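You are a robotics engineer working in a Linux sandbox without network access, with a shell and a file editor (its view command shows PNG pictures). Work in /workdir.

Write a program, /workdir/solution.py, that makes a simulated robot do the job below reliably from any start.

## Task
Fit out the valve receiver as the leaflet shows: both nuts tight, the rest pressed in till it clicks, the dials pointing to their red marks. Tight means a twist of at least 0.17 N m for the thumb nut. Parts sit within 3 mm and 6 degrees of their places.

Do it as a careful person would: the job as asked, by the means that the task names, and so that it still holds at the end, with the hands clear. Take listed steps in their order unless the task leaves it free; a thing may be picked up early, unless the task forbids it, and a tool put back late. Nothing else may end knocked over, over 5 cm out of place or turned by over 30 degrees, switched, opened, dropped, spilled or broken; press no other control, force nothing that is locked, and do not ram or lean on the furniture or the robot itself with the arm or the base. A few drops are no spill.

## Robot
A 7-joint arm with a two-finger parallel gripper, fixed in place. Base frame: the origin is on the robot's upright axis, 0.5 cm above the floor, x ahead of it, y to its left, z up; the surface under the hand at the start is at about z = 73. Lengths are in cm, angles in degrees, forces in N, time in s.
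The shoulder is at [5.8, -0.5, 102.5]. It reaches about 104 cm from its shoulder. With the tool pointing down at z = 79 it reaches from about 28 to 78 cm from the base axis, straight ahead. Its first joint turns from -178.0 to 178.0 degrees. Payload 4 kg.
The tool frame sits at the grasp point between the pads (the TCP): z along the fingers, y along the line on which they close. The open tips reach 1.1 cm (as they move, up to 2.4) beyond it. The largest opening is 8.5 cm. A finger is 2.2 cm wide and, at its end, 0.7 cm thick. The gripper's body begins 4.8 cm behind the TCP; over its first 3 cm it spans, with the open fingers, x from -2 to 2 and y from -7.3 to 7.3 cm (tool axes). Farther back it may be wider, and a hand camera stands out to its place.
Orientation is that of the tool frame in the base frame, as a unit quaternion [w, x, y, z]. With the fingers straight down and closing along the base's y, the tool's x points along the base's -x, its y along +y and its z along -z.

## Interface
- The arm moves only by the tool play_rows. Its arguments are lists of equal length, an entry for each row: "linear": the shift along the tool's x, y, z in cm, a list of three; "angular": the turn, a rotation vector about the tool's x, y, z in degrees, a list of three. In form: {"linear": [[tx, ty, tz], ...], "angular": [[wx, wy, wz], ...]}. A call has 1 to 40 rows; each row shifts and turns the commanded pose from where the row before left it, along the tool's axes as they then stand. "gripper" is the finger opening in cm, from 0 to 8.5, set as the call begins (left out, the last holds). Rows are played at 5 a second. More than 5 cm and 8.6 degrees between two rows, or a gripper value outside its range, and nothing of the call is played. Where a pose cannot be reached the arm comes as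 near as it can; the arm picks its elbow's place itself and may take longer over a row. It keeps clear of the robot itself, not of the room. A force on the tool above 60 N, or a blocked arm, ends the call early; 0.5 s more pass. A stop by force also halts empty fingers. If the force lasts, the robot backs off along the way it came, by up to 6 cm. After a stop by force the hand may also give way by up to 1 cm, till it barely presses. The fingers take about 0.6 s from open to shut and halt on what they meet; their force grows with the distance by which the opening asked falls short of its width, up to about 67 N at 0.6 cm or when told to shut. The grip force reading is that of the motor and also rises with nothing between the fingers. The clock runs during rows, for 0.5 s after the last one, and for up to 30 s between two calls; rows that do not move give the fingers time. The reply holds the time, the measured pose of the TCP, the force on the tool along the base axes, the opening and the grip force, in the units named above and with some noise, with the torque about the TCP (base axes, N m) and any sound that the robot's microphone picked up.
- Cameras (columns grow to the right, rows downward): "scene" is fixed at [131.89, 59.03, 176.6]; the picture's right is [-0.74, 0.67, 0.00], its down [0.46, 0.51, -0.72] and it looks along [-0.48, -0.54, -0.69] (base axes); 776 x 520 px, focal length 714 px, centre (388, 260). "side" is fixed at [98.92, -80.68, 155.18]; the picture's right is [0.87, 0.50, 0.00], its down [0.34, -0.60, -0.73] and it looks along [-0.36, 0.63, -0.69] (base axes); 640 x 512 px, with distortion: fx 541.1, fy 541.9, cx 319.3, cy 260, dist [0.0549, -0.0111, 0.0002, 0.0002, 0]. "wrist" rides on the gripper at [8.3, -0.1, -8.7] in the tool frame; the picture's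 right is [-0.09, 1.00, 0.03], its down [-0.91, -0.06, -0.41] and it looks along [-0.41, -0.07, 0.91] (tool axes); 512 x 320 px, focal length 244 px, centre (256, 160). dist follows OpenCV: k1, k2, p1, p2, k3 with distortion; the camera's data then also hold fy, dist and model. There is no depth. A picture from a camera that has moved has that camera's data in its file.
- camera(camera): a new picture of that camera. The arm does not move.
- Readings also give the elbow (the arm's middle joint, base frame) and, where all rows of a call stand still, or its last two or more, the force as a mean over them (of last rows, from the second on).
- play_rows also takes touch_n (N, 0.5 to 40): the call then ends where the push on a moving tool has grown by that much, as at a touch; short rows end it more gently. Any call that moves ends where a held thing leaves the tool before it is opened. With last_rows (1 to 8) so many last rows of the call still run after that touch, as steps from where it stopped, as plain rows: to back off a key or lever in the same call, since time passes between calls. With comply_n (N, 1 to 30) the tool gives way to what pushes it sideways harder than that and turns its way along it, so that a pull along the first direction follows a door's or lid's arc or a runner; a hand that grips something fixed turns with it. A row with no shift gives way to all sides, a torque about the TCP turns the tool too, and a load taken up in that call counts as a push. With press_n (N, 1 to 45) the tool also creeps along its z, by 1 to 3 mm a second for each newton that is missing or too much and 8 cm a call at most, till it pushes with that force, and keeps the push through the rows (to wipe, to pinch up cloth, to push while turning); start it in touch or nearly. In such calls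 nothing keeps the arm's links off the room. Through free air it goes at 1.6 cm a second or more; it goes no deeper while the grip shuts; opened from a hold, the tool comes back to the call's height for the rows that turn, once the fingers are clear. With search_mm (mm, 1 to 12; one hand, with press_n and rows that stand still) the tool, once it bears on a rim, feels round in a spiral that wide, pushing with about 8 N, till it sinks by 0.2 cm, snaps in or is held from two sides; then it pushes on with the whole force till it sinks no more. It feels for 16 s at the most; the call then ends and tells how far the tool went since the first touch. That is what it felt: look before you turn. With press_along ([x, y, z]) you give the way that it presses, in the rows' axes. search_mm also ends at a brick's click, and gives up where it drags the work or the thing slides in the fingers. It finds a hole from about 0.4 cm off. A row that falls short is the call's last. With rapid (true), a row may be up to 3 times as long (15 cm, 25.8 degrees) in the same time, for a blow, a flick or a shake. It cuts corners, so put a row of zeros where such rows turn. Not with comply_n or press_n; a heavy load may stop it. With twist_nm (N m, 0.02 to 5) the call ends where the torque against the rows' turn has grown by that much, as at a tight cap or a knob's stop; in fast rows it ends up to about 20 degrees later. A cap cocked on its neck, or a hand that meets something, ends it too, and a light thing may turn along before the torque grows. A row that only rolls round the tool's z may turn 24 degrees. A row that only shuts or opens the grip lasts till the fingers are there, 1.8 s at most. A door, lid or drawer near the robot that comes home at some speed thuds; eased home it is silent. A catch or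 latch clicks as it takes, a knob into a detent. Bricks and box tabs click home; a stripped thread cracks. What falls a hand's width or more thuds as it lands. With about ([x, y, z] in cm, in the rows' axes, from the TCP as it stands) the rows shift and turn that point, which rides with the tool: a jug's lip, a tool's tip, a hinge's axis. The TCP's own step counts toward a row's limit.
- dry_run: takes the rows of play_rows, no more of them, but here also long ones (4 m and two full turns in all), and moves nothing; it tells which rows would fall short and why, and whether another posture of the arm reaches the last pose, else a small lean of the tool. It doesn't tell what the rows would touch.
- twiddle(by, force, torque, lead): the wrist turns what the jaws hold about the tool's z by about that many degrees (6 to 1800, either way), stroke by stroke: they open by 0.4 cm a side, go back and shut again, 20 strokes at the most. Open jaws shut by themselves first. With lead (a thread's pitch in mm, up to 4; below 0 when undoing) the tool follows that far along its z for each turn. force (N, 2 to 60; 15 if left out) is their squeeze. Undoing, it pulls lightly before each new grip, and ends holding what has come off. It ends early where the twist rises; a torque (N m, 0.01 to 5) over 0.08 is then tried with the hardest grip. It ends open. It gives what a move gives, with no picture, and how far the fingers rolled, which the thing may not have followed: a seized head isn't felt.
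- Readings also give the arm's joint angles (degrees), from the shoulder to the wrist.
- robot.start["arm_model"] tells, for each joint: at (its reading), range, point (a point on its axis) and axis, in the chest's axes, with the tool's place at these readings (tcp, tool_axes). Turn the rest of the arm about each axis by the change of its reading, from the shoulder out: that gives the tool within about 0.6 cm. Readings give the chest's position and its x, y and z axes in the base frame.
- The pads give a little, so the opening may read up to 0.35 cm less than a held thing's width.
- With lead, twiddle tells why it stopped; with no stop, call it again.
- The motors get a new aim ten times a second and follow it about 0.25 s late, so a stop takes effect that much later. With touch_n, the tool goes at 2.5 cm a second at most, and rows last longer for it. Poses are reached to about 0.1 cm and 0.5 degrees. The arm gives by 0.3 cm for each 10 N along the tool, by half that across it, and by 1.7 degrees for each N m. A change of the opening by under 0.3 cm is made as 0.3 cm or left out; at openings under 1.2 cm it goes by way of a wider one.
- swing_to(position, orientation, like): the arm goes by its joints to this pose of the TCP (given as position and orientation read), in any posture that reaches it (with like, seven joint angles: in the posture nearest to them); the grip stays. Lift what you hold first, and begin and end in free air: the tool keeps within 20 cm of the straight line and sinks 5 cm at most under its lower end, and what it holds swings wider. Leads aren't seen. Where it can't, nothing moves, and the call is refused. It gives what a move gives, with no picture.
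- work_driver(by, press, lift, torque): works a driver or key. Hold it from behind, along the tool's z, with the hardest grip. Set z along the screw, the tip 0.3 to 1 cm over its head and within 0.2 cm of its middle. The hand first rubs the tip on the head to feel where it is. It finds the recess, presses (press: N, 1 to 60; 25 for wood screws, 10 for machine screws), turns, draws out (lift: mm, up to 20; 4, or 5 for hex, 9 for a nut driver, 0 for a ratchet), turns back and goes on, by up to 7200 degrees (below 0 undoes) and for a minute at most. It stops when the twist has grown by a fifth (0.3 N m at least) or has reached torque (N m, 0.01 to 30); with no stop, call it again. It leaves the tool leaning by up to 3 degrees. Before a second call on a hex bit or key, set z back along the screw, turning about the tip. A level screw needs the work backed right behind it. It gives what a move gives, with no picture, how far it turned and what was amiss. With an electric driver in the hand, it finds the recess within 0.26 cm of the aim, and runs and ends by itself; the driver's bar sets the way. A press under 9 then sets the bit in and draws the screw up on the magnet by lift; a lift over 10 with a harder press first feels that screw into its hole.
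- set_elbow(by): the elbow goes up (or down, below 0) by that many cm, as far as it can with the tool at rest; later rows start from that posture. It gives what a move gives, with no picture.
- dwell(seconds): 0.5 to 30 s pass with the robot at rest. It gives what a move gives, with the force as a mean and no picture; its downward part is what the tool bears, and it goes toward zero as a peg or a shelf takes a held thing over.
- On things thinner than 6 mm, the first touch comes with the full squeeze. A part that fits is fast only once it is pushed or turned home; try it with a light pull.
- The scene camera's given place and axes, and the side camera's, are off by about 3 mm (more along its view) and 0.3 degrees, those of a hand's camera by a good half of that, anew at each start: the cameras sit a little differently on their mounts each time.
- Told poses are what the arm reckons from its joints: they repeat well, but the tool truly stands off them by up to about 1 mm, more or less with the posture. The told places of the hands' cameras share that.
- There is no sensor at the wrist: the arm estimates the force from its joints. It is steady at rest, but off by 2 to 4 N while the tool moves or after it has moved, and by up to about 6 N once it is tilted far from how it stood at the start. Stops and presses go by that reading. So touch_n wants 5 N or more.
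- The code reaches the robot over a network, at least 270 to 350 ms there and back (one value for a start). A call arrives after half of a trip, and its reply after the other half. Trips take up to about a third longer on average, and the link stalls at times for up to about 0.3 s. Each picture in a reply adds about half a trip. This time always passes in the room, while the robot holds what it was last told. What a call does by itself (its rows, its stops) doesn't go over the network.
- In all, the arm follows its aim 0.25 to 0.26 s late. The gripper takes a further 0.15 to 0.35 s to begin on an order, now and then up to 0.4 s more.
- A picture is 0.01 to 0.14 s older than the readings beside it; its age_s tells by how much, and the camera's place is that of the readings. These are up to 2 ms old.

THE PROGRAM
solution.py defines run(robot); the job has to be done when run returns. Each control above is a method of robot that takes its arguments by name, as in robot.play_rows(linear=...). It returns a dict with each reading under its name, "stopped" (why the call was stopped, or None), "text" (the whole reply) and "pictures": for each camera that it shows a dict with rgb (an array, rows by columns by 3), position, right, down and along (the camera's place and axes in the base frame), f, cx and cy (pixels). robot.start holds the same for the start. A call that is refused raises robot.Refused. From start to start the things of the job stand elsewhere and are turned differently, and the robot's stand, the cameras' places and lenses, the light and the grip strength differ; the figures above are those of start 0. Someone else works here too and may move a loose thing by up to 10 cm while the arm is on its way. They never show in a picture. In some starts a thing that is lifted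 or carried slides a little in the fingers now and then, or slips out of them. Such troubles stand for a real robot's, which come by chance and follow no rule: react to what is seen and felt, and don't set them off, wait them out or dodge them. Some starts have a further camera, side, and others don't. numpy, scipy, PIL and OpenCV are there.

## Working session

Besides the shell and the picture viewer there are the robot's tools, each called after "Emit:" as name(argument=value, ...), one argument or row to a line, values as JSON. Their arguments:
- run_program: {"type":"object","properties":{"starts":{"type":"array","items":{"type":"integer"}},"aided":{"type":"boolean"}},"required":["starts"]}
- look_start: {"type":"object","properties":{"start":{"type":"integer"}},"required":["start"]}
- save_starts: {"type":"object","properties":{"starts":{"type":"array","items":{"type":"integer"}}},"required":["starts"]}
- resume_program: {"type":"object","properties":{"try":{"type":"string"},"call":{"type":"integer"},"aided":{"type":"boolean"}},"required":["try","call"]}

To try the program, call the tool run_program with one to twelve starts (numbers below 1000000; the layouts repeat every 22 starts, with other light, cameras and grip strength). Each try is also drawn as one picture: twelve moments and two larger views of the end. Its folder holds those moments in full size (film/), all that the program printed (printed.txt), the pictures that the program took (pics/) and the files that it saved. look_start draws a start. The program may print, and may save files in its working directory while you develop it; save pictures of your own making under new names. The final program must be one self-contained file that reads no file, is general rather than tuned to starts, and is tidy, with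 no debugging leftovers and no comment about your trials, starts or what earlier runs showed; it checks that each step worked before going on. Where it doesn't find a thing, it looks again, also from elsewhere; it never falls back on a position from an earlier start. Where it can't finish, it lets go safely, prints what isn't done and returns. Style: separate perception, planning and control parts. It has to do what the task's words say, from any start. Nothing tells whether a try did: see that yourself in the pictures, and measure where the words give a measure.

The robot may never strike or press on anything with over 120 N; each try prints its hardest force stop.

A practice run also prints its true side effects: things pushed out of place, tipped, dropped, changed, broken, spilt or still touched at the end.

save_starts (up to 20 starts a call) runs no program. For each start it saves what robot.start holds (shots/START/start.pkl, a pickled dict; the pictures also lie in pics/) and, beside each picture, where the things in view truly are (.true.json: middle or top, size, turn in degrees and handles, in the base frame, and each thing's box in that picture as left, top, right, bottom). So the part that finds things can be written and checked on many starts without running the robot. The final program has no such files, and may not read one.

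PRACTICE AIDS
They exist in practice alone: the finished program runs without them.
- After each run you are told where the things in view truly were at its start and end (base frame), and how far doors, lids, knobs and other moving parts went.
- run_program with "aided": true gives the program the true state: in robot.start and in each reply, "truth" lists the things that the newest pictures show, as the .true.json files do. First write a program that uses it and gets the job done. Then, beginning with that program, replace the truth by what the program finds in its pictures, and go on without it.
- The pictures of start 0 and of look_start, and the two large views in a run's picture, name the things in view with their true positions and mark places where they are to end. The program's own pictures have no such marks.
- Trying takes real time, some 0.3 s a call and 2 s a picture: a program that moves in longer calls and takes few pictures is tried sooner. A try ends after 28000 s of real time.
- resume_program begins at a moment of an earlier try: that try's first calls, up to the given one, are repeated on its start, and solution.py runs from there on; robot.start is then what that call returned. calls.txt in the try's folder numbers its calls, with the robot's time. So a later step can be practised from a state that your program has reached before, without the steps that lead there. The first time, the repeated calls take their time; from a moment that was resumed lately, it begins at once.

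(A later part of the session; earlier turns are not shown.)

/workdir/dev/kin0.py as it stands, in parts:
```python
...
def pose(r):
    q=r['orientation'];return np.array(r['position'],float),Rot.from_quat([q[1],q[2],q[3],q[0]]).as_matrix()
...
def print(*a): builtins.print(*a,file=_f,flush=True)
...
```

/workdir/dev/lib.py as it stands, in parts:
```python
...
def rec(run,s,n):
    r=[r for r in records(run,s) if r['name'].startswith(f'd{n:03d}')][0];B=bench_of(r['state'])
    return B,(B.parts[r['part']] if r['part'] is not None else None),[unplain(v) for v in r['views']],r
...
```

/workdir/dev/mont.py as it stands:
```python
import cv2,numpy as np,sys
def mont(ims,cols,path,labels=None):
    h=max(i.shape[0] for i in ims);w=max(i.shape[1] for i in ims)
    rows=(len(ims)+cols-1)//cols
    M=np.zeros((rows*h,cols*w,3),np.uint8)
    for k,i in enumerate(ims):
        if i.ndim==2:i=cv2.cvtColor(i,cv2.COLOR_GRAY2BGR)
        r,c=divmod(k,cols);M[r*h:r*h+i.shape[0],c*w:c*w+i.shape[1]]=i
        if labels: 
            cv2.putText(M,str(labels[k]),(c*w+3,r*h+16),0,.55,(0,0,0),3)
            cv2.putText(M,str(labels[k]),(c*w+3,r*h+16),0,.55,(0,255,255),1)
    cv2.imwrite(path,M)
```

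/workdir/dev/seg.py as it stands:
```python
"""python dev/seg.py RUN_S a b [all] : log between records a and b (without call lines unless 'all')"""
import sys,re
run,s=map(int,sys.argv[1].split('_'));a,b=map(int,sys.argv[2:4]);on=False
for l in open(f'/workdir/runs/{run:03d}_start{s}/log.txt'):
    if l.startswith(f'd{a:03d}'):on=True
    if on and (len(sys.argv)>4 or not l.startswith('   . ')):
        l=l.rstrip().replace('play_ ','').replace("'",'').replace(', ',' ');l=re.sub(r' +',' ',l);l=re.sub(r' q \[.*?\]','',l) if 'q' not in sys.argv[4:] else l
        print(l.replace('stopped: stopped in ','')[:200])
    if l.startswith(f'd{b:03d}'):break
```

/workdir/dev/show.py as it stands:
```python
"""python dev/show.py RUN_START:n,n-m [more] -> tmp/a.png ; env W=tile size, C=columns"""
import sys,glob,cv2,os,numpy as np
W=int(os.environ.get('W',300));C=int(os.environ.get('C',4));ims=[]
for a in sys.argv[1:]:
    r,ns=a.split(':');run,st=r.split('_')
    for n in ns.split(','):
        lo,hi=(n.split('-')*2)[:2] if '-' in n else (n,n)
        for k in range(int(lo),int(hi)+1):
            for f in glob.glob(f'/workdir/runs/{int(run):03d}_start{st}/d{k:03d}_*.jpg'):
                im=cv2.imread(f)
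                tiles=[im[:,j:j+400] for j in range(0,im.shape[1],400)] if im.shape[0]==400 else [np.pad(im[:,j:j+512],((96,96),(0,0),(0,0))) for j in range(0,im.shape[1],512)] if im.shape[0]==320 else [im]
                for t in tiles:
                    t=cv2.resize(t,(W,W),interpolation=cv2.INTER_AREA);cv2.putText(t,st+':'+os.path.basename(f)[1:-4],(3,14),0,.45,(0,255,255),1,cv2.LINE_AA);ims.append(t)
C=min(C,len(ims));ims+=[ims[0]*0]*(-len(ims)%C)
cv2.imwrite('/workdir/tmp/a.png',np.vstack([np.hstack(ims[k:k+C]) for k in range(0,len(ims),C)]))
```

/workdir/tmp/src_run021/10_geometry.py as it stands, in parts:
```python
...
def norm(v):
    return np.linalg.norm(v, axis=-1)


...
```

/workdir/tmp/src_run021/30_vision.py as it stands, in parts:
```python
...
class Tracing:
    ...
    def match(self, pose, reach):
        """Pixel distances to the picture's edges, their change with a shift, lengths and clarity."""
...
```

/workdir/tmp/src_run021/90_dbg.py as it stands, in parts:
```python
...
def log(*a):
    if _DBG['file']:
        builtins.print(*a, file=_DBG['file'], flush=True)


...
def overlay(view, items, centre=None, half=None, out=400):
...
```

```bash
cd /workdir && cat > dev/stat1.py <<'EOF'
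import re,glob,sys,numpy as np
num=lambda s:[float(x) for x in re.findall(r'-?\d+\.?\d*(?:e-?\d+)?',s)]
rows=[]
for f in sorted(sum((glob.glob(f'/workdir/runs/{int(r):03d}_start*/log.txt') for r in sys.argv[1:]),[])):
    name=f.split('/')[-2].replace('start','');cabs=[];cur=None;holds=[];seats=[]
    for l in open(f):
        if l.startswith('=='): part=l[3:].split(' attempt')[0];cur=None
        elif l.startswith('cabinet ['): cab=num(l)
        elif l.startswith('hold q'): hq=num(l)[0];cab=None
        elif re.match(r'd\d+_seat',l): seats.append((l[:4],cab,hq,l.split('true-est')[1].split(']')[0]+']' if 'true-est' in l else ''));cur=None
        elif l.startswith('poke'):
            v=num(l)
            if cur is None: cur=dict(name=name,part=part,seats=seats[-2:],land=v[5],n=0,ok=False,elev=v[9]);rows.append(cur)
            cur['n']+=1;cur['spot']=v[:3]
        elif l.startswith(('CLICK','NO CLICK')) and cur: cur['ok']=l.split(' [')[0];cur=None
print(len(rows),'n pokes hist',np.bincount([r['n'] for r in rows]))
for r in rows:
    c=r['seats'][-1][1];jump=np.linalg.norm(c[:3]) if c else 0
    if (r['land']>0.3 or jump>0.2 or r['n']>4) and not (r['name']=='021_37' and 'silver' in r['part']):
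        print(r['name'],r['part'],r['seats'][-1][0],'land',r['land'],'n',r['n'],r['ok'],r['spot'],'jump %.2f'%jump,c and c[6:],'hq',[s[2] for s in r['seats']],r['seats'][-1][3],'el',r['elev'])
EOF
python dev/stat1.py 18 21
```

```text
372 n pokes hist [  0 244  69  11   3   7   5   2   1   4   0   1   2   0  23]
018_0 silver valve d159 land 0.12 n 9 NO CLICK [-0.19, 0.08, 4.0] jump 0.11 [0.23, 0.44] hq [0.82, 0.76]  [ 0.23  0.14 -0.08] el 28.0
018_0 silver valve d165 land 0.12 n 5 CLICK [-0.16, -0.04, 3.0] jump 0.01 [0.54, 0.28] hq [0.8, 0.79]  [ 0.11  0.01 -0.09] el 55.0
018_10 silver valve d119 land 0.18 n 14 False [-0.05, -0.04, 0.0] jump 0.03 [0.48, 0.27] hq [0.53, 0.48]  [-0.03 -0.08 -0.04] el 35.0
018_10 silver valve d122 land 0.17 n 9 CLICK [-0.12, -0.01, -5.0] jump 0.05 [0.44, 0.27] hq [0.5, 0.51]  [ 0.05 -0.03 -0.05] el 34.0
018_10 horn d129 land 0.4 n 1 CLICK [0.0, 0.0, 0.0] jump 0.04 [0.51, 0.13] hq [0.02, 0.0]  [-0.13 -0.07 -0.22] el 50.0
018_12 condenser d042 land 0.41 n 2 CLICK [-0.28, -0.0, 0.0] jump 0.10 [0.42, 0.66] hq [-0.07, -0.13]  [-0.03 -0.26 -0.42] el 25.0
018_12 dial d049 land 0.01 n 6 CLICK [-0.23, 0.01, 0.0] jump 0.08 [0.59, 0.5] hq [0.32, 0.34]  [-0.04  0.08 -0.11] el 56.0
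018_12 green coil d082 land 0.32 n 2 CLICK [-0.16, 0.05, 0.0] jump 0.01 [0.54, 0.47] hq [0.81, 0.76]  [-0.01 -0.03 -0.24] el 60.0
018_16 gold valve d084 land 0.06 n 14 False [0.01, 0.06, -5.0] jump 0.03 [0.51, 0.43] hq [0.76, 0.77]  [-0.03 -0.02  0.01] el 55.0
018_16 gold valve d087 land 0.14 n 12 CLICK [0.03, -0.03, 4.0] jump 0.02 [0.54, 0.46] hq [0.77, 0.77]  [-0.08 -0.14 -0.04] el 53.0
018_16 horn d116 land 0.44 n 14 False [0.13, -0.02, 0.0] jump 0.04 [0.54, 0.1] hq [0.57, 0.53]  [-0.13 -0.01 -0.26] el 88.0
018_17 condenser d048 land 0.05 n 14 False [0.19, -0.16, 0.0] jump 0.05 [0.34, 0.65] hq [0.7, 0.71]  [ 0.07  0.18 -0.12] el 87.0
018_17 condenser d131 land 0.03 n 5 NO CLICK [-0.49, -0.01, 0.0] jump 0.07 [0.23, 0.74] hq [0.08, 0.02]  [ 0.    0.15 -0.09] el 4.0
018_17 condenser d158 land -1.16 n 1 NO CLICK [0.0, 0.0, 0.0] jump 0.20 [0.46, 0.56] hq [0.51, 0.58]  [-0.85  0.21  3.19] el 88.0
018_18 thumb nut d015 land 0.37 n 2 NO CLICK [-0.18, -0.02, 0.0] jump 0.04 [0.49, 0.36] hq [0.42, 0.4]  [-0.05  0.03 -0.06] el 59.0
018_18 green coil d084 land 0.07 n 5 CLICK [-0.2, -0.01, 0.0] jump 0.02 [0.54, 0.37] hq [0.24, 0.23]  [ 0.12  0.   -0.07] el 64.0
018_18 red valve d103 land 0.13 n 11 CLICK [0.06, 0.04, 1.0] jump 0.04 [0.4, 0.44] hq [0.6, 0.6]  [-0.01  0.08 -0.  ] el 43.0
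018_20 condenser d032 land -0.05 n 14 False [0.27, 0.02, 3.0] jump 0.02 [0.42, 0.71] hq [0.32, 0.23]  [ 0.09 -0.02 -0.07] el 3.0
018_20 condenser d035 land -0.02 n 14 False [0.26, 0.07, 0.0] jump 0.03 [0.42, 0.71] hq [0.32, 0.24]  [-0.    0.03 -0.03] el 6.0
018_20 orange coil d080 land 0.37 n 2 CLICK [-0.18, 0.01, 0.0] jump 0.02 [0.59, 0.27] hq [1.0, 0.94]  [ 0.11 -0.02 -0.22] el 68.0
018_43 green coil d091 land 0.29 n 9 CLICK [-0.38, -0.02, 0.0] jump 0.04 [0.49, 0.32] hq [0.3, 0.23]  [ 0.06  0.05 -0.21] el 63.0
018_8 pilot light d069 land -0.04 n 8 NO CLICK [-0.12, 0.02, 0.0] jump 0.02 [0.48, 0.24] hq [-0.02, 0.15]  [0.06 0.15 0.16] el 13.0
018_8 orange coil d085 land 0.12 n 14 False [-0.08, -0.01, -3.0] jump 0.03 [0.52, 0.4] hq [0.86, 0.8]  [ 0.01  0.34 -0.01] el 83.0
018_8 orange coil d088 land 0.04 n 14 NO CLICK [-0.05, 0.11, 0.0] jump 0.02 [0.49, 0.42] hq [0.6, 0.6]  [-0.    0.39  0.11] el 85.0
018_8 orange coil d092 land 0.09 n 6 NO CLICK [-0.15, 0.01, 0.0] jump 0.00 None hq [0.57, 0.57]  [0.23 0.44 0.11] el 87.0
018_8 green coil d105 land -0.05 n 14 False [0.09, -0.09, 0.0] jump 0.01 [0.39, 0.33] hq [0.26, 0.27]  [-0.02  0.23 -0.03] el 63.0
018_8 horn d136 land 0.34 n 1 NO CLICK [0.0, 0.0, 0.0] jump 0.03 [0.46, 0.17] hq [-0.0, 0.02]  [ 0.07 -0.05 -0.34] el 50.0
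021_22 silver valve d099 land -0.18 n 5 CLICK [0.0, 0.0, 0.0] jump 0.05 [0.52, 0.23] hq [0.68, 0.66]  [ 0.05 -0.02 -0.06] el 41.0
021_23 dial d053 land -0.01 n 5 CLICK [-0.17, 0.0, 0.0] jump 0.03 [0.48, 0.57] hq [0.48, 0.49]  [ 0.04 -0.03 -0.2 ] el 47.0
021_23 pilot light d071 land 0.07 n 6 CLICK [-0.31, 0.01, 0.0] jump 0.03 [0.4, 0.25] hq [0.25, 0.26]  [-0.05  0.14 -0.14] el 24.0
021_23 green coil d087 land 0.34 n 7 NO CLICK [-0.15, 0.01, 0.0] jump 0.02 [0.5, 0.39] hq [0.63, 0.57]  [ 0.02  0.01 -0.34] el 59.0
021_23 green coil d106 land 0.31 n 7 NO CLICK [-0.12, -0.03, 0.0] jump 0.02 [0.51, 0.39] hq [0.64, 0.61]  [ 0.01 -0.07 -0.27] el 59.0
021_23 green coil d115 land 0.29 n 5 CLICK [-0.29, -0.0, 0.0] jump 0.04 [0.47, 0.32] hq [0.3, 0.26]  [-0.07  0.08 -0.2 ] el 64.0
021_24 orange coil d079 land 0.35 n 2 CLICK [-0.37, -0.04, 0.0] jump 0.01 [0.46, 0.68] hq [0.4, 0.2]  [ 0.03  0.01 -0.42] el 27.0
021_26 green coil d094 land 0.66 n 3 CLICK [-0.07, 0.02, 0.0] jump 0.05 [0.49, 0.2] hq [0.22, 0.21]  [-0.09  0.02 -0.7 ] el 83.0
021_35 condenser d043 land -0.03 n 6 CLICK [0.24, -0.0, 0.0] jump 0.02 [0.31, 0.57] hq [0.32, 0.4]  [-0.   -0.09 -0.11] el 4.0
021_37 green coil d088 land 0.96 n 9 CLICK [-0.39, 0.02, 0.0] jump 0.02 [0.51, 0.35] hq [0.13, 0.12]  [-0.29 -0.15 -0.89] el 61.0
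021_37 red valve d119 land 0.75 n 14 CLICK [-0.35, -0.06, 5.0] jump 0.98 [0.37, 0.23] hq [0.28, 0.13]  [ 0.12  0.07 -0.17] el 42.0
021_39 pilot light d091 land 0.13 n 6 CLICK [0.11, 0.0, 0.0] jump 0.03 [0.41, 0.15] hq [0.13, 0.1]  [ 0.   -0.01  0.15] el 37.0
021_39 orange coil d098 land -0.24 n 14 False [0.3, -0.03, 3.0] jump 0.09 [0.42, 0.35] hq [0.6, 0.55]  [-0.    0.    0.02] el 30.0
021_39 orange coil d101 land -0.31 n 14 False [0.28, -0.04, 3.0] jump 0.02 [0.43, 0.35] hq [0.55, 0.59]  [-0.02  0.08  0.03] el 31.0
021_39 orange coil d107 land -0.24 n 14 False [-0.02, -0.04, -3.0] jump 0.03 [0.58, 0.44] hq [0.95, 0.98]  [-0.02  0.08 -0.12] el 81.0
021_39 orange coil d110 land -0.2 n 14 False [0.0, -0.04, -3.0] jump 0.05 [0.57, 0.44] hq [1.01, 1.0]  [-0.05  0.04 -0.11] el 80.0
021_39 orange coil d116 land -0.44 n 1 NO CLICK [0.0, 0.0, 0.0] jump 0.22 [0.31, 0.27] hq [0.51, 0.62]  [-0.05  0.08 -0.02] el 5.0
021_53 green coil d085 land 0.1 n 5 CLICK [-0.13, -0.05, 0.0] jump 0.03 [0.53, 0.38] hq [0.16, 0.19]  [-0.02 -0.13 -0.07] el 63.0
```

```bash
cd /workdir && for s in 22 23 24 25 26 35 36 39 51 53; do python dev/brief.py 21_$s | grep "TROUBLE\|SLID\|pushed\|lost\|anyhow\|HEARD\|rows\|CRASH\|failed" | grep -v "silver.*no way" | sed "s/^/$s /; s/CAB([^)]*); //g; s/REFUSED; //g" | cut -c1-220; done
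```

```text
23 dial#1 c471 t1048: d048 q0.81; direct 2.0/12; TROUBLE no clear way for the arm;
23 green coil#2 c756 t1694: d091 lost; d092s q1.09; d093 q1.15; relay 7.0/15; L0.1;
23 green coil#4 c826 t1880: d102 q0.84; direct 0.3/0; S0.3/0; P1; P1; P1; P1; P1; P2(h0.16 [-0.12 -0.03 0.]); no[-0.03 0.54 0.05]; L0.9; P1; TROUBLE it did not go home;
24 condenser#1 c429 t912: d028 q0.55; relay 5.6/14; TROUBLE it slipped out of the fingers;
24 condenser#2 c443 t958: d030s q0.80; d031 q0.91; direct 3.4/44; S2.5/45; WANTED; TROUBLE it slipped out of the fingers;
24 pilot light#1 c626 t1360: d062 q0.92; relay 5.0/0; SLID; L0.7;
24 orange coil#1 c682 t1495: d071 q1.18; direct 3.6/44; S2.8/48; HEARD thud; TROUBLE it slipped out of the fingers;
25 thumb nut#1 c213 t431: d019 q0.76; d020 q0.91; direct 0.6/12; S0.7/14; P1; no[-0.28 0.11 1.06]; L0.1; TROUBLE it did not go home;
25 pilot light#2 c614 t1361: d072 q0.79; direct 2.3/53; S1.5/31; P1; no[0.5 -0.82 0.92]; L0.3; P1; TROUBLE it did not go home;
26 thumb nut#1 c77 t141: !swing by rows; d010 q0.81; direct 0.6/8; S0.5/9; P1; P2(h-0.11 [-0.09 0. 0.]); no[-0.01 -0.05 0.43]; d017
26 condenser#3 c439 t999: d041 q1.06; !in seat [-0.06 -0.01 0.26]; CLICK40; !pushed [0.06 0.04 0.01] lean 9.0;
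26 condenser#2 c491 t1126: d049 q1.01; !in seat [-0.02 -0. 0.18]; CLICK45; !pushed [0.05 -0.01 0.03] lean 3.0;
26 pilot light#1 c591 t1354: d064 q0.51; relay 3.9/9; TROUBLE the fingers did not get hold of it;
26 orange coil#1 c663 t1543: d076 q1.16; relay 6.4/19; TROUBLE it slipped out of the fingers;
26 orange coil#2 c681 t1586: d078s q1.07; d079 q1.16; relay 6.4/18; L0.0; HEARD thud;
35 orange coil#1 c647 t1434: d069 q1.01; direct 4.7/2; S4.7/79; P1; HEARD pop; CLICK40; d074
35 green coil#2 c718 t1603: d082 q0.94; !in seat [0.01 -0.01 0.26]; CLICK40; !pushed [0.04 0.02 0.01] lean 0.0;
39 transformer#1 c46 t59: d002 q1.18; direct 0.5/0; S0.5/2; SLID; S0.5/2; SLID; L0.0;
39 condenser#1 c389 t822: d036 q0.97; relay 5.6/14; TROUBLE it slipped out of the fingers;
39 condenser#1 c464 t998: d048 q0.76; direct 3.2/35; S2.9/55; SLID; S1.8/30; SLID; L0.3;
39 condenser#2 c496 t1078: d053 q0.85; direct 3.2/35; S2.8/54; SLID; S1.8/29; P1; no[-0.28 0.04 -0.08]; d061
39 condenser#3 c539 t1167: d062 q0.96; direct 2.7/61; TROUBLE it has moved;
39 pilot light#1 c655 t1408: d084 q0.77; relay 5.4/14; SLID; L0.4;
39 orange coil#3 c998 t2324: d112 q1.21; direct 4.0/25; S3.9/66; P1; no[-0.49 -0.44 0.69]; L0.4; TROUBLE it did not go home;
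51 thumb nut#1 c81 t138: d010 lost; d011s q0.82; d012 q0.92; direct 1.2/12; S0.9/13; P1; no[0.01 0.06 0.44]; d018
51 condenser#1 c425 t962: d040 q0.81; TROUBLE there is no way to take it;
51 condenser#4 c433 t981: d041 q0.90; d042 q0.93; relay 2.6/24; L0.2; P1; TROUBLE there is no way to take it;
51 condenser#7 c465 t1057: d047 q0.85; relay 5.4/45; SLID; L0.2;
51 pilot light#2 c630 t1457: d074 q0.83; direct 1.9/61; S0.9/21; P1; no[-0.23 -0.02 1.09]; L0.2; P2(h0.12 [-0.23 -0.03 0.]); TROUBLE it did not go home;
53 orange coil#1 c714 t1588: d071 q1.02; relay 6.1/0; TROUBLE it has moved;
53 orange coil#2 c727 t1633: d073 lost; d074s q1.09; d075 q1.11; direct 3.3/37; S2.7/54; L0.5; TROUBLE no clear way for the arm;
53 orange coil#3 c768 t1731: d078 q0.79; direct 3.3/59; S2.2/32; WANTED; TROUBLE it slipped out of the fingers;
53 red valve#2 c937 t2153: d106 q0.70; direct 1.9/53; S2.0/32; SLID; S1.1/29; P1; CLICK20; d112
```

```bash
cd /workdir && python dev/seg.py 21_39 94 112 | cut -c1-150 | grep "^poke\|^cabinet\|^d\|seating\|plan" | grep -v "hover\|lifted\|stuck" | sed 's/ elev.*//; s/poke //' | awk '/^\[/{printf "%s;", $0; next}{print ""; printf "%s", $0}' | cut -c1-900
```

```text
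d094_inspect_orangecoil q 1.15 true-est [ 0.09 -0.01 0.09] tilt 91/90 yaw -110.0/-110
plan direct 2.8 lean 57.0 [-0.75 -0. 1.92] 5.8 orange coil back 0.0
seating 1.9 lean 35.0
cabinet [-0.08 -0.23 -0.1 ] [ 0.39 0.5 -0.17] support 0.44 share 0.43
d097_seat_orangecoil q 0.60 true-est [0.03 0.06 0.03] tilt 2/0 yaw 7.0/7
cabinet [0.02 0.05 0.07] [ 0.25 -0.07 0.05] support 0.42 share 0.35
d098_seat_orangecoil q 0.55 true-est [-0. 0. 0.02] tilt 2/1 yaw 7.0/8[0. 0. 0.] [ 0.04 0.01 -0.24] [ 0.04 0.04 -0.28];[ 0.28 -0.02 0. ] [ 0.27 -0.07 -0.26] [ 0.27 -0.02 -0.28];[ 0.37 -0.01 0. ] [ 0.4 -0.11 -0.26] [ 0.41 -0.02 -0.31];[0.19 0.02 0. ] [ 0.21 -0. -0.27] [ 0.24 0.05 -0.31];[0.33 0.04 0. ] [ 0.28 0.03 -0.29] [ 0.3 0.09 -0.31];[ 0.49 -0.01 0. ] [ 0.46 -0.04 -0.29] [ 0.48 0.03 -0.3 ];[ 0.14 -0.04 0. ] [-0.03 -0.02 -0.31] [ 0.1 0.05 -0.29];[ 0.3 -0.12 0. ] [ 0.25 -0.12 -0.3 ] [ 0.29 -0.03 -0.31];[0.4 0.06 0. ] [ 0.37 0.08 -0.31] [ 0.43 0.13 -0.33];[ 0.17 -0.07 0. ] [ 0.07 -0.04 -0.28] [ 0.1 0.02 -0.31];[ 0.4 -0.1 0. ] [ 0.41 -0.11 -0.3 ] [ 0.44 -0.06 -0.3 ];[0.22 0.08 0. ] [ 0.19 0.09 -0.27] [ 0.26 0.18 -0.3 ];[ 0.3 -0.03 -3. ] [ 0.28 -0.06 -0.29] [ 0.33 0.02 -0.31];[ 0.3 -0.03 3. ] [ 0.26 -0.12 -0.29] [ 0.3 0.07 -0.3 ];
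cabinet [0.21 0.12 0.03] [-0.18 -0.22 -0.04] support 0.43 share 0.73
seating 3.7 lean 36.0
cabinet [-0.1 -0.2 -0.05] [ 0.16 0.24 -0.2 ] support 0.45 share 0.40
d100_seat_orangecoil q 0.56 true-est [ 0.04 0.09 -0. ] tilt 3/1 yaw 6.0/7
cabinet [0.01 0.02 0.01] [ 0.04 -0.03 0. ] support 0.43 share 0.35
d101_seat_orangecoil q 0.59 true-est [-0.02 0.08 0.03] tilt 2/0 yaw 6.0/7[0. 0. 0.] [-0.02 0.25 -0.31] [-0.02 0.24 -0.31];[ 0.31 -0.12 0. ] [ 0.31 -0.05 -0.29] [ 0.34 0.02 -0.29];[ 0.25 -0.1 0. ] [ 0.23 -0.14 -0.29] [ 0.24 -0.08 -0.31];[ 0.25 -0.04 0. ] [ 0.24 -0.05 -0.3 ] [ 0.27 0.03 -0.3 ];[ 0.4 -0.06 0. ] [ 0.44 -0.08 -0.3 ] [ 0.45 -0. -0.31];[ 0.17 -0.03 0. ] [ 0.12 -0.04 -0.29] [ 0.17 0.06 -0.32];[ 0.34 -0.03 0. ] [ 0.33 -0.03 -0.29] [ 0.36 0.03 -0.31];[0.27 0.03 0. ] [ 0.26 -0.02 -0.32] [ 0.29 0.07 -0.29];[ 0.49 -0.02 0. ] [ 0.49 -0.06 -0.32] [ 0.51 0.09 -0.31];[ 0.12 -0.05 0. ] [ 0.03 -0.07 -0.31] [ 0.13 0.03 -0.32];[0.39 0.03 0. ] [ 0.32 0.03 -0.33] [ 0.36 0.07 -0.34];[0.27 0.11 0. ] [ 0.2 0.09 -0.33] [ 0.23 0.14 -0.32];[ 0.27 -0.04 -3. ] [ 0.16 -0.03 -0.34] [ 0.22 0.08 -0.32];[ 0.28 -0.04 3. ] [ 0.19 -0.08 -0.32] [ 0.24 -0.03 -0.32];
cabinet [0.23 0.14 0.03] [-0.42 -0.41 -0.03] support 0.44 share 0.74
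d103_inspect_orangecoil q 1.32 true-est [0.01 0.07 0.03] tilt 91/90 yaw 1.0/1
plan direct 2.8 lean 44.0 [0.75 0. 1.92] 5.8 orange coil back 0.0
seating 2.4 lean 46.0
cabinet [-0.05 -0.14 -0.05] [ 0.7 0.37 -0.06] support 0.57 share 0.46
d106_seat_orangecoil q 0.94 true-est [-0.07 0.07 -0.15] tilt 0/1 yaw 7.0/-173
cabinet [ 0.01 -0.02 0.02] [ 0.25 0.07 -0.03] support 0.58 share 0.44
d107_seat_orangecoil q 0.98 true-est [-0.02 0.08 -0.12] tilt 1/1 yaw 7.0/-173[0. 0. 0.] [-0.02 -0.01 -0.24] [ 0. 0.08 -0.24];[ 0.1 -0.04 0. ] [ 0.12 0.03 -0.26] [ 0.17 0.09 -0.25];[-0.09 -0.05 0. ] [-0.07 -0.07 -0.25] [-0.08 0. -0.23];[ 0.08 -0.04 0. ] [ 0.02 -0.04 -0.22] [ 0.07 0.05 -0.21];[ 0.19 -0.04 0. ] [ 0.19 -0.02 -0.22] [ 0.21 0.04 -0.23];[-0.01 -0.09 0. ] [-0.03 -0.09 -0.24] [ 0.03 -0.02 -0.23];[-0.16 -0.02 0. ] [-0.18 -0.02 -0.22] [-0.12 0.08 -0.22];[ 0.26 -0.04 0. ] [ 0.31 -0.01 -0.24] [ 0.3 0.05 -0.24];[0.06 0.01 0. ] [ 0.04 -0.04 -0.22] [ 0.11 0.09 -0.23];[-0.24 -0.04 0. ] [-0.21 -0.08 -0.22] [-0.18 0. -0.22];[-0.07 0.01 0. ] [-0.09 0.03 -0.24] [-0.04 0.11 -0.21];[ 0.06 -0.17 0. ] [ 0.05 -0.08 -0.21] [ 0.08 -0.03 -0.21];[ 0.16 -0.07 0. ] [ 0.11 0.01 -0.23] [ 0.22 -0. -0.22];[-0.02 -0.04 -3. ] [-0.14 -0.08 -0.25] [-0.05 0.07 -0.24];
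cabinet [0.15 0.02 0.04] [-0.67 -0.56 -0.04] support 0.50 share 0.72
seating 4.1 lean 46.0
cabinet [-0.03 -0.02 -0.05] [ 0.54 0.46 -0.14] support 0.59 share 0.48
d109_seat_orangecoil q 0.99 true-est [-0.08 -0.02 -0.12] tilt 2/1 yaw 7.0/-173
cabinet [-0.02 -0.04 -0.01] [0.2 0.08 0.01] support 0.57 share 0.44
d110_seat_orangecoil q 1.00 true-est [-0.05 0.04 -0.11] tilt 1/1 yaw 6.0/-174[0. 0. 0.] [-0.11 0.03 -0.2 ] [-0.06 0.05 -0.19];[ 0.13 -0.03 0. ] [ 0.22 -0.08 -0.19] [ 0.25 0. -0.18];[ 0.03 -0.02 0. ] [ 0.04 0.03 -0.21] [ 0.07 0.07 -0.2 ];[-0.12 -0.05 0. ] [-0.09 0.03 -0.21] [-0.08 0.06 -0.21];[ 0.11 -0.04 0. ] [ 0.12 -0.04 -0.21] [ 0.15 0. -0.22];[-0.02 -0.08 0. ] [-0.05 -0.06 -0.22] [-0.02 -0.04 -0.21];[-0.19 -0.03 0. ] [-0.17 0.05 -0.2 ] [-0.15 0.09 -0.21];[0.06 0.04 0. ] [ 0.09 0.12 -0.2 ] [ 0.13 0.13 -0.19];[ 0.21 -0.04 0. ] [ 0.23 0.08 -0.21] [ 0.26 0.09 -0.21];[ 0.06 -0.16 0. ] [ 0.01 -0.13 -0.22] [ 0.05 -0.11 -0.21];[-0.24 -0.04 0. ] [-0.19 -0.02 -0.2 ] [-0.16 0.01 -0.2 ];[-0.02 0.09 0. ] [ 0.08 0.1 -0.23] [ 0.09 0.15 -0.23];[ 0.33 -0.04 0. ] [ 0.32 -0.03 -0.23] [ 0.33 0.05 -0.23];[ 0. -0.04 -3. ] [ 0.09 -0.05 -0.22] [ 0.11 -0.01 -0.22];
cabinet [ 0.27 0. -0.09] [-0.72 0.29 -0.12] support 0.51 share 0.73
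d112_inspect_orangecoil q 1.21 true-est [-0.02 -0.12 0.05] tilt 91/90 yaw 151.0/151
```

```bash
cd /workdir && python dev/seg.py 21_23 83 91 | cut -c1-150 | grep -v "hover\|lifted\|neigh\|refit\|board"; W=320 C=4 python dev/show.py 21_39:98,99,107,108 21_23:87,88,89,90
```

```text
d083_inspect_greencoil q 0.83 true-est [-0.01 0.01 -0.34] tilt 0/0 yaw 83.0/83
plan direct 0.3 lean 0.0 [0. 0. 0.78] 7.0 green coil back 0.0
width 5.03 for 5.2 arrived True
hold q 0.68 [0.04 0.01 0.05] [-0.23 0.56 -0.06] other 0.68 [0.01 0.01 0.11] [-0.21 0.5 -0.04]
seating 0.3 lean 1.0
hold q 0.63 [0.03 0.01 0.05] [-0.18 0.84 -0.03] other 0.62 [-0.01 0.01 0.11] [-0.18 0.78 -0.03]
cabinet [-0.14 -0.01 0.01] [-0.03 -1.1 -0.05] support 0.51 share 0.43
d086_seat_greencoil q 0.25 true-est [ 0.01 0.02 -0.37] tilt 2/0 yaw 82.0/-97
hold q 0.57 [0.02 0.01 0.05] [-0.33 1.01 -0.01] other 0.57 [-0.01 0. 0.11] [-0.33 0.99 -0.03]
cabinet [-0.02 -0.01 0. ] [-0.09 -0.38 0.01] support 0.50 share 0.39
d087_seat_greencoil q 0.19 true-est [ 0.02 0.01 -0.34] tilt 1/1 yaw 83.0/-97
moment [-0.15 -0.09 -0. ] eased [0. 0. 0.]
poke [0. 0. 0.] [-0.06 -0.03 0.34] [-0.17 -0. 0.34] elev 59
d088_stuck_greencoil q -0.05 true-est [-0.06 0.06 -0.36] tilt 2/2 yaw 83.0/-97
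moment [-0.44 0.04 -0.05] eased [-0.69 0.06 -0.01]
poke [-0.17 0. 0. ] [-0.18 -0.05 0.35] [-0.36 -0.04 0.32] elev 59
moment [-0.04 -0.04 -0.06] eased [0. 0. 0.]
poke [-0.16 0.01 0. ] [-0.3 -0.02 0.31] [-0.41 -0.01 0.28] elev 59
moment [ 0.05 -0.13 0.02] eased [0. 0. 0.]
poke [-0.17 0.01 0. ] [-0.31 -0.02 0.32] [-0.4 -0.04 0.3 ] elev 59
moment [ 0.03 -0.08 -0.17] eased [0. 0. 0.]
poke [-0.17 0.01 0. ] [-0.26 0.03 0.3 ] [-0.47 0.02 0.23] elev 59
moment [ 0.09 0.11 -0.06] eased [0. 0. 0.]
poke [-0.16 0.01 0. ] [-0.29 0.02 0.21] [-0.47 0. 0.13] elev 59
poke [-0.15 0.01 0. ] [-0.11 -0.01 -0.67] [-0.11 -0.01 -0.67] elev 59
moment [ 0.1 -0.11 -0.04] eased [0. 0. 0.]
pressed 12 [ 0. 0.08 -0.01] [-0.16 -0.79 -0. ] [ 1. -0.19 2.59] lead [-0.1 0.01 -0. 0. 0. 0. ]
moment [-0.17 -0.11 -0.12] eased [0. 0. 0.]
pressed 20 [ 0.03 0.34 -0.12] [ 0.01 0.11 -0.11] [ 2.8 0.68 10.64] lead [-0.23 0.03 -0. 0.27 1.32 0. ]
moment [ 0.18 -0.15 -0.11] eased [0. 0. 0.]
pressed 30 [ 0.02 0.09 -0.69] [-0.12 -0.11 -0.11] [ 5.39 -2.49 16.2 ] lead [-0.68 0.18 -0.01 0.4 1.81 0. ]
moment [-0.02 -0.44 -0.02] eased [-0.04 -0.72 0. ]
pressed 40 [ 0.04 -0.71 -3.75] [ 0.43 1.35 -0.11] [-1.27 -1.19 9. ] lead [-0.76 0.16 -0.01 0.7 2.56 0.01]
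NO CLICK [ 0.09 -0.33 -3.64] [-0.28 -0.79 -0. ]
eased [-0.08 0.22 -3.37] [ 0.14 1.15 179.99]
hold q -0.16 [0.14 0.01 0.11] [ 1.31 -1.51 -0.51] other -0.09 [-1.54 0.09 -1.33] [ 6.76 -49.39 -6.15]
cabinet [-0.02 0.05 -0.05] [ 0.34 -0.03 -0.24] support 0.42 share 0.18
noclick misfit [-0.1 0.16 -0.05] [ 1.57 1.31 -179.32]
d089_noclick_greencoil q -0.02 true-est [-0.29 0.14 -0.27] tilt 26/1 yaw 85.0/-97
cabinet [-0.01 0.02 -0.01] [-0.24 -0.12 0.12] support 0.49 share 0.31
d090_done_greencoil q -0.39 true-est [-5.59 0.64 -8.17] tilt 91/1 yaw 116.0/-97
== green coil attempt 2 call 756 t 1694 cpu 85 wall 2463
cabinet [ 0.11 -0.06 0.26] [-0.57 0.03 0.09] support 0.37 share 0.52
tumbled -0.34
d091_inspect_greencoil not found
```

View /workdir/tmp/a.png

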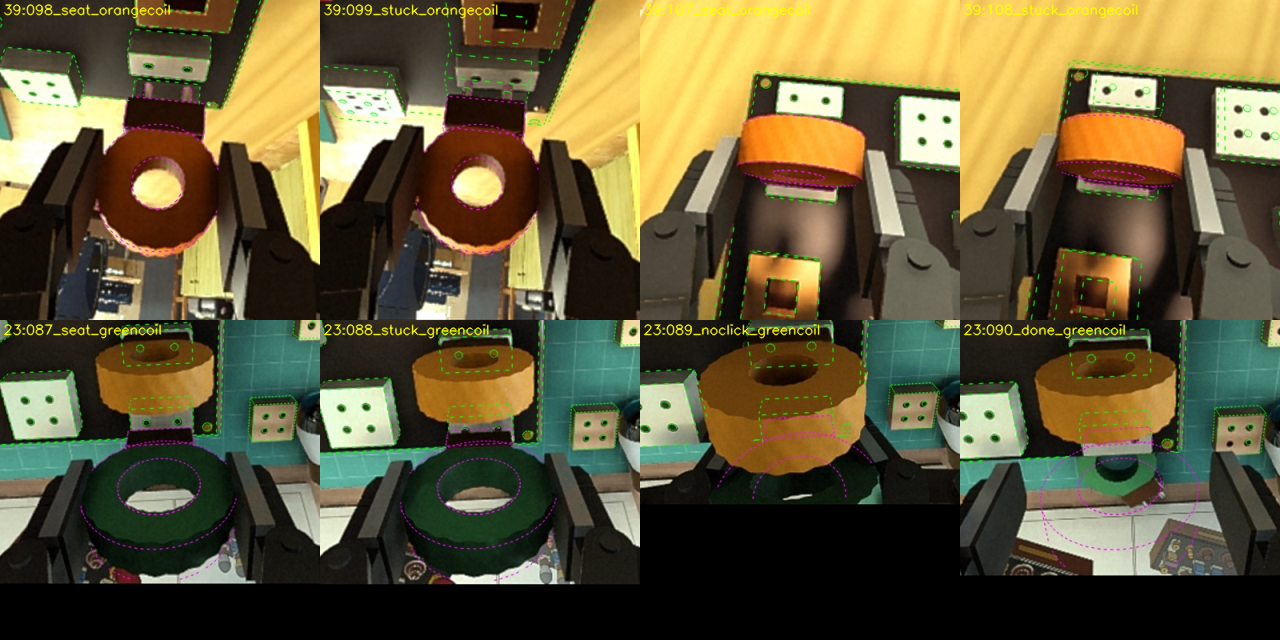

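```bash
cd /workdir; grep -h "inspect_greencoil" runs/021_*/log.txt runs/018_*/log.txt | grep "tilt 0/" | sed 's/.*true-est//; s/tilt.*//' | tr -s ' ' | tr '\n' ' '; cd dev; cat > t5.py <<'EOF'
from lib import *
ims=[]
for run,s,n in ((21,39,97),(21,39,98),(21,39,99),(21,39,101),(18,8,85),(18,20,32),(18,20,33),(18,17,48)):
    B,p,V,r=rec(run,s,n)
    ims.append(overlay(V[0],[(p.shape,p.pose),(B.cabinet_shape,B.cabinet)],p.pose.t,2.4,320))
cv2.imwrite('/workdir/tmp/a.png',np.vstack([np.hstack(ims[:4]),np.hstack(ims[4:])]))
EOF
python t5.py
```

```text
 [ 0.01 0.04 -0.11]   [-0.01 0.01 -0.34]   [-0.03 -0.06 -0.28]   [ 0.06 -0.04 -0.2 ]   [ 0.04 0.01 -0.09]   [ 0.08 0.06 -0.09]   [ 0.01 -0.07 -0.1 ]   [ 0.07 0.06 -0.11]   [ 0.04 0.08 -0.09]   [ 0.01 0.03 -0.06]   [-0.04 0.01 -0.07]   [-0. -0.01 -0.03]   [-0. 0.04 0. ]   [-0.04 0.07 -0.15]   [-0.07 0.03 -0.06]   [-0.03 -0.06 -0.08]   [ 0.06 -0.07 -0.18]   [ 0.06 -0.02 -0.14]   [-0.04 0. -0.13]   [ 0.01 0.04 -0.23]   [-0.15 -0.05 -0.03]   [-0.04 0.1 -0.04]   [ 0.02 0.03 -0.12]   [ 0.04 -0.02 -0.05]   [-0.09 0.13 -0.12]   [ 0.04 -0.05 -0.2 ]   [ 0.06 -0.02 -0.03]  
```

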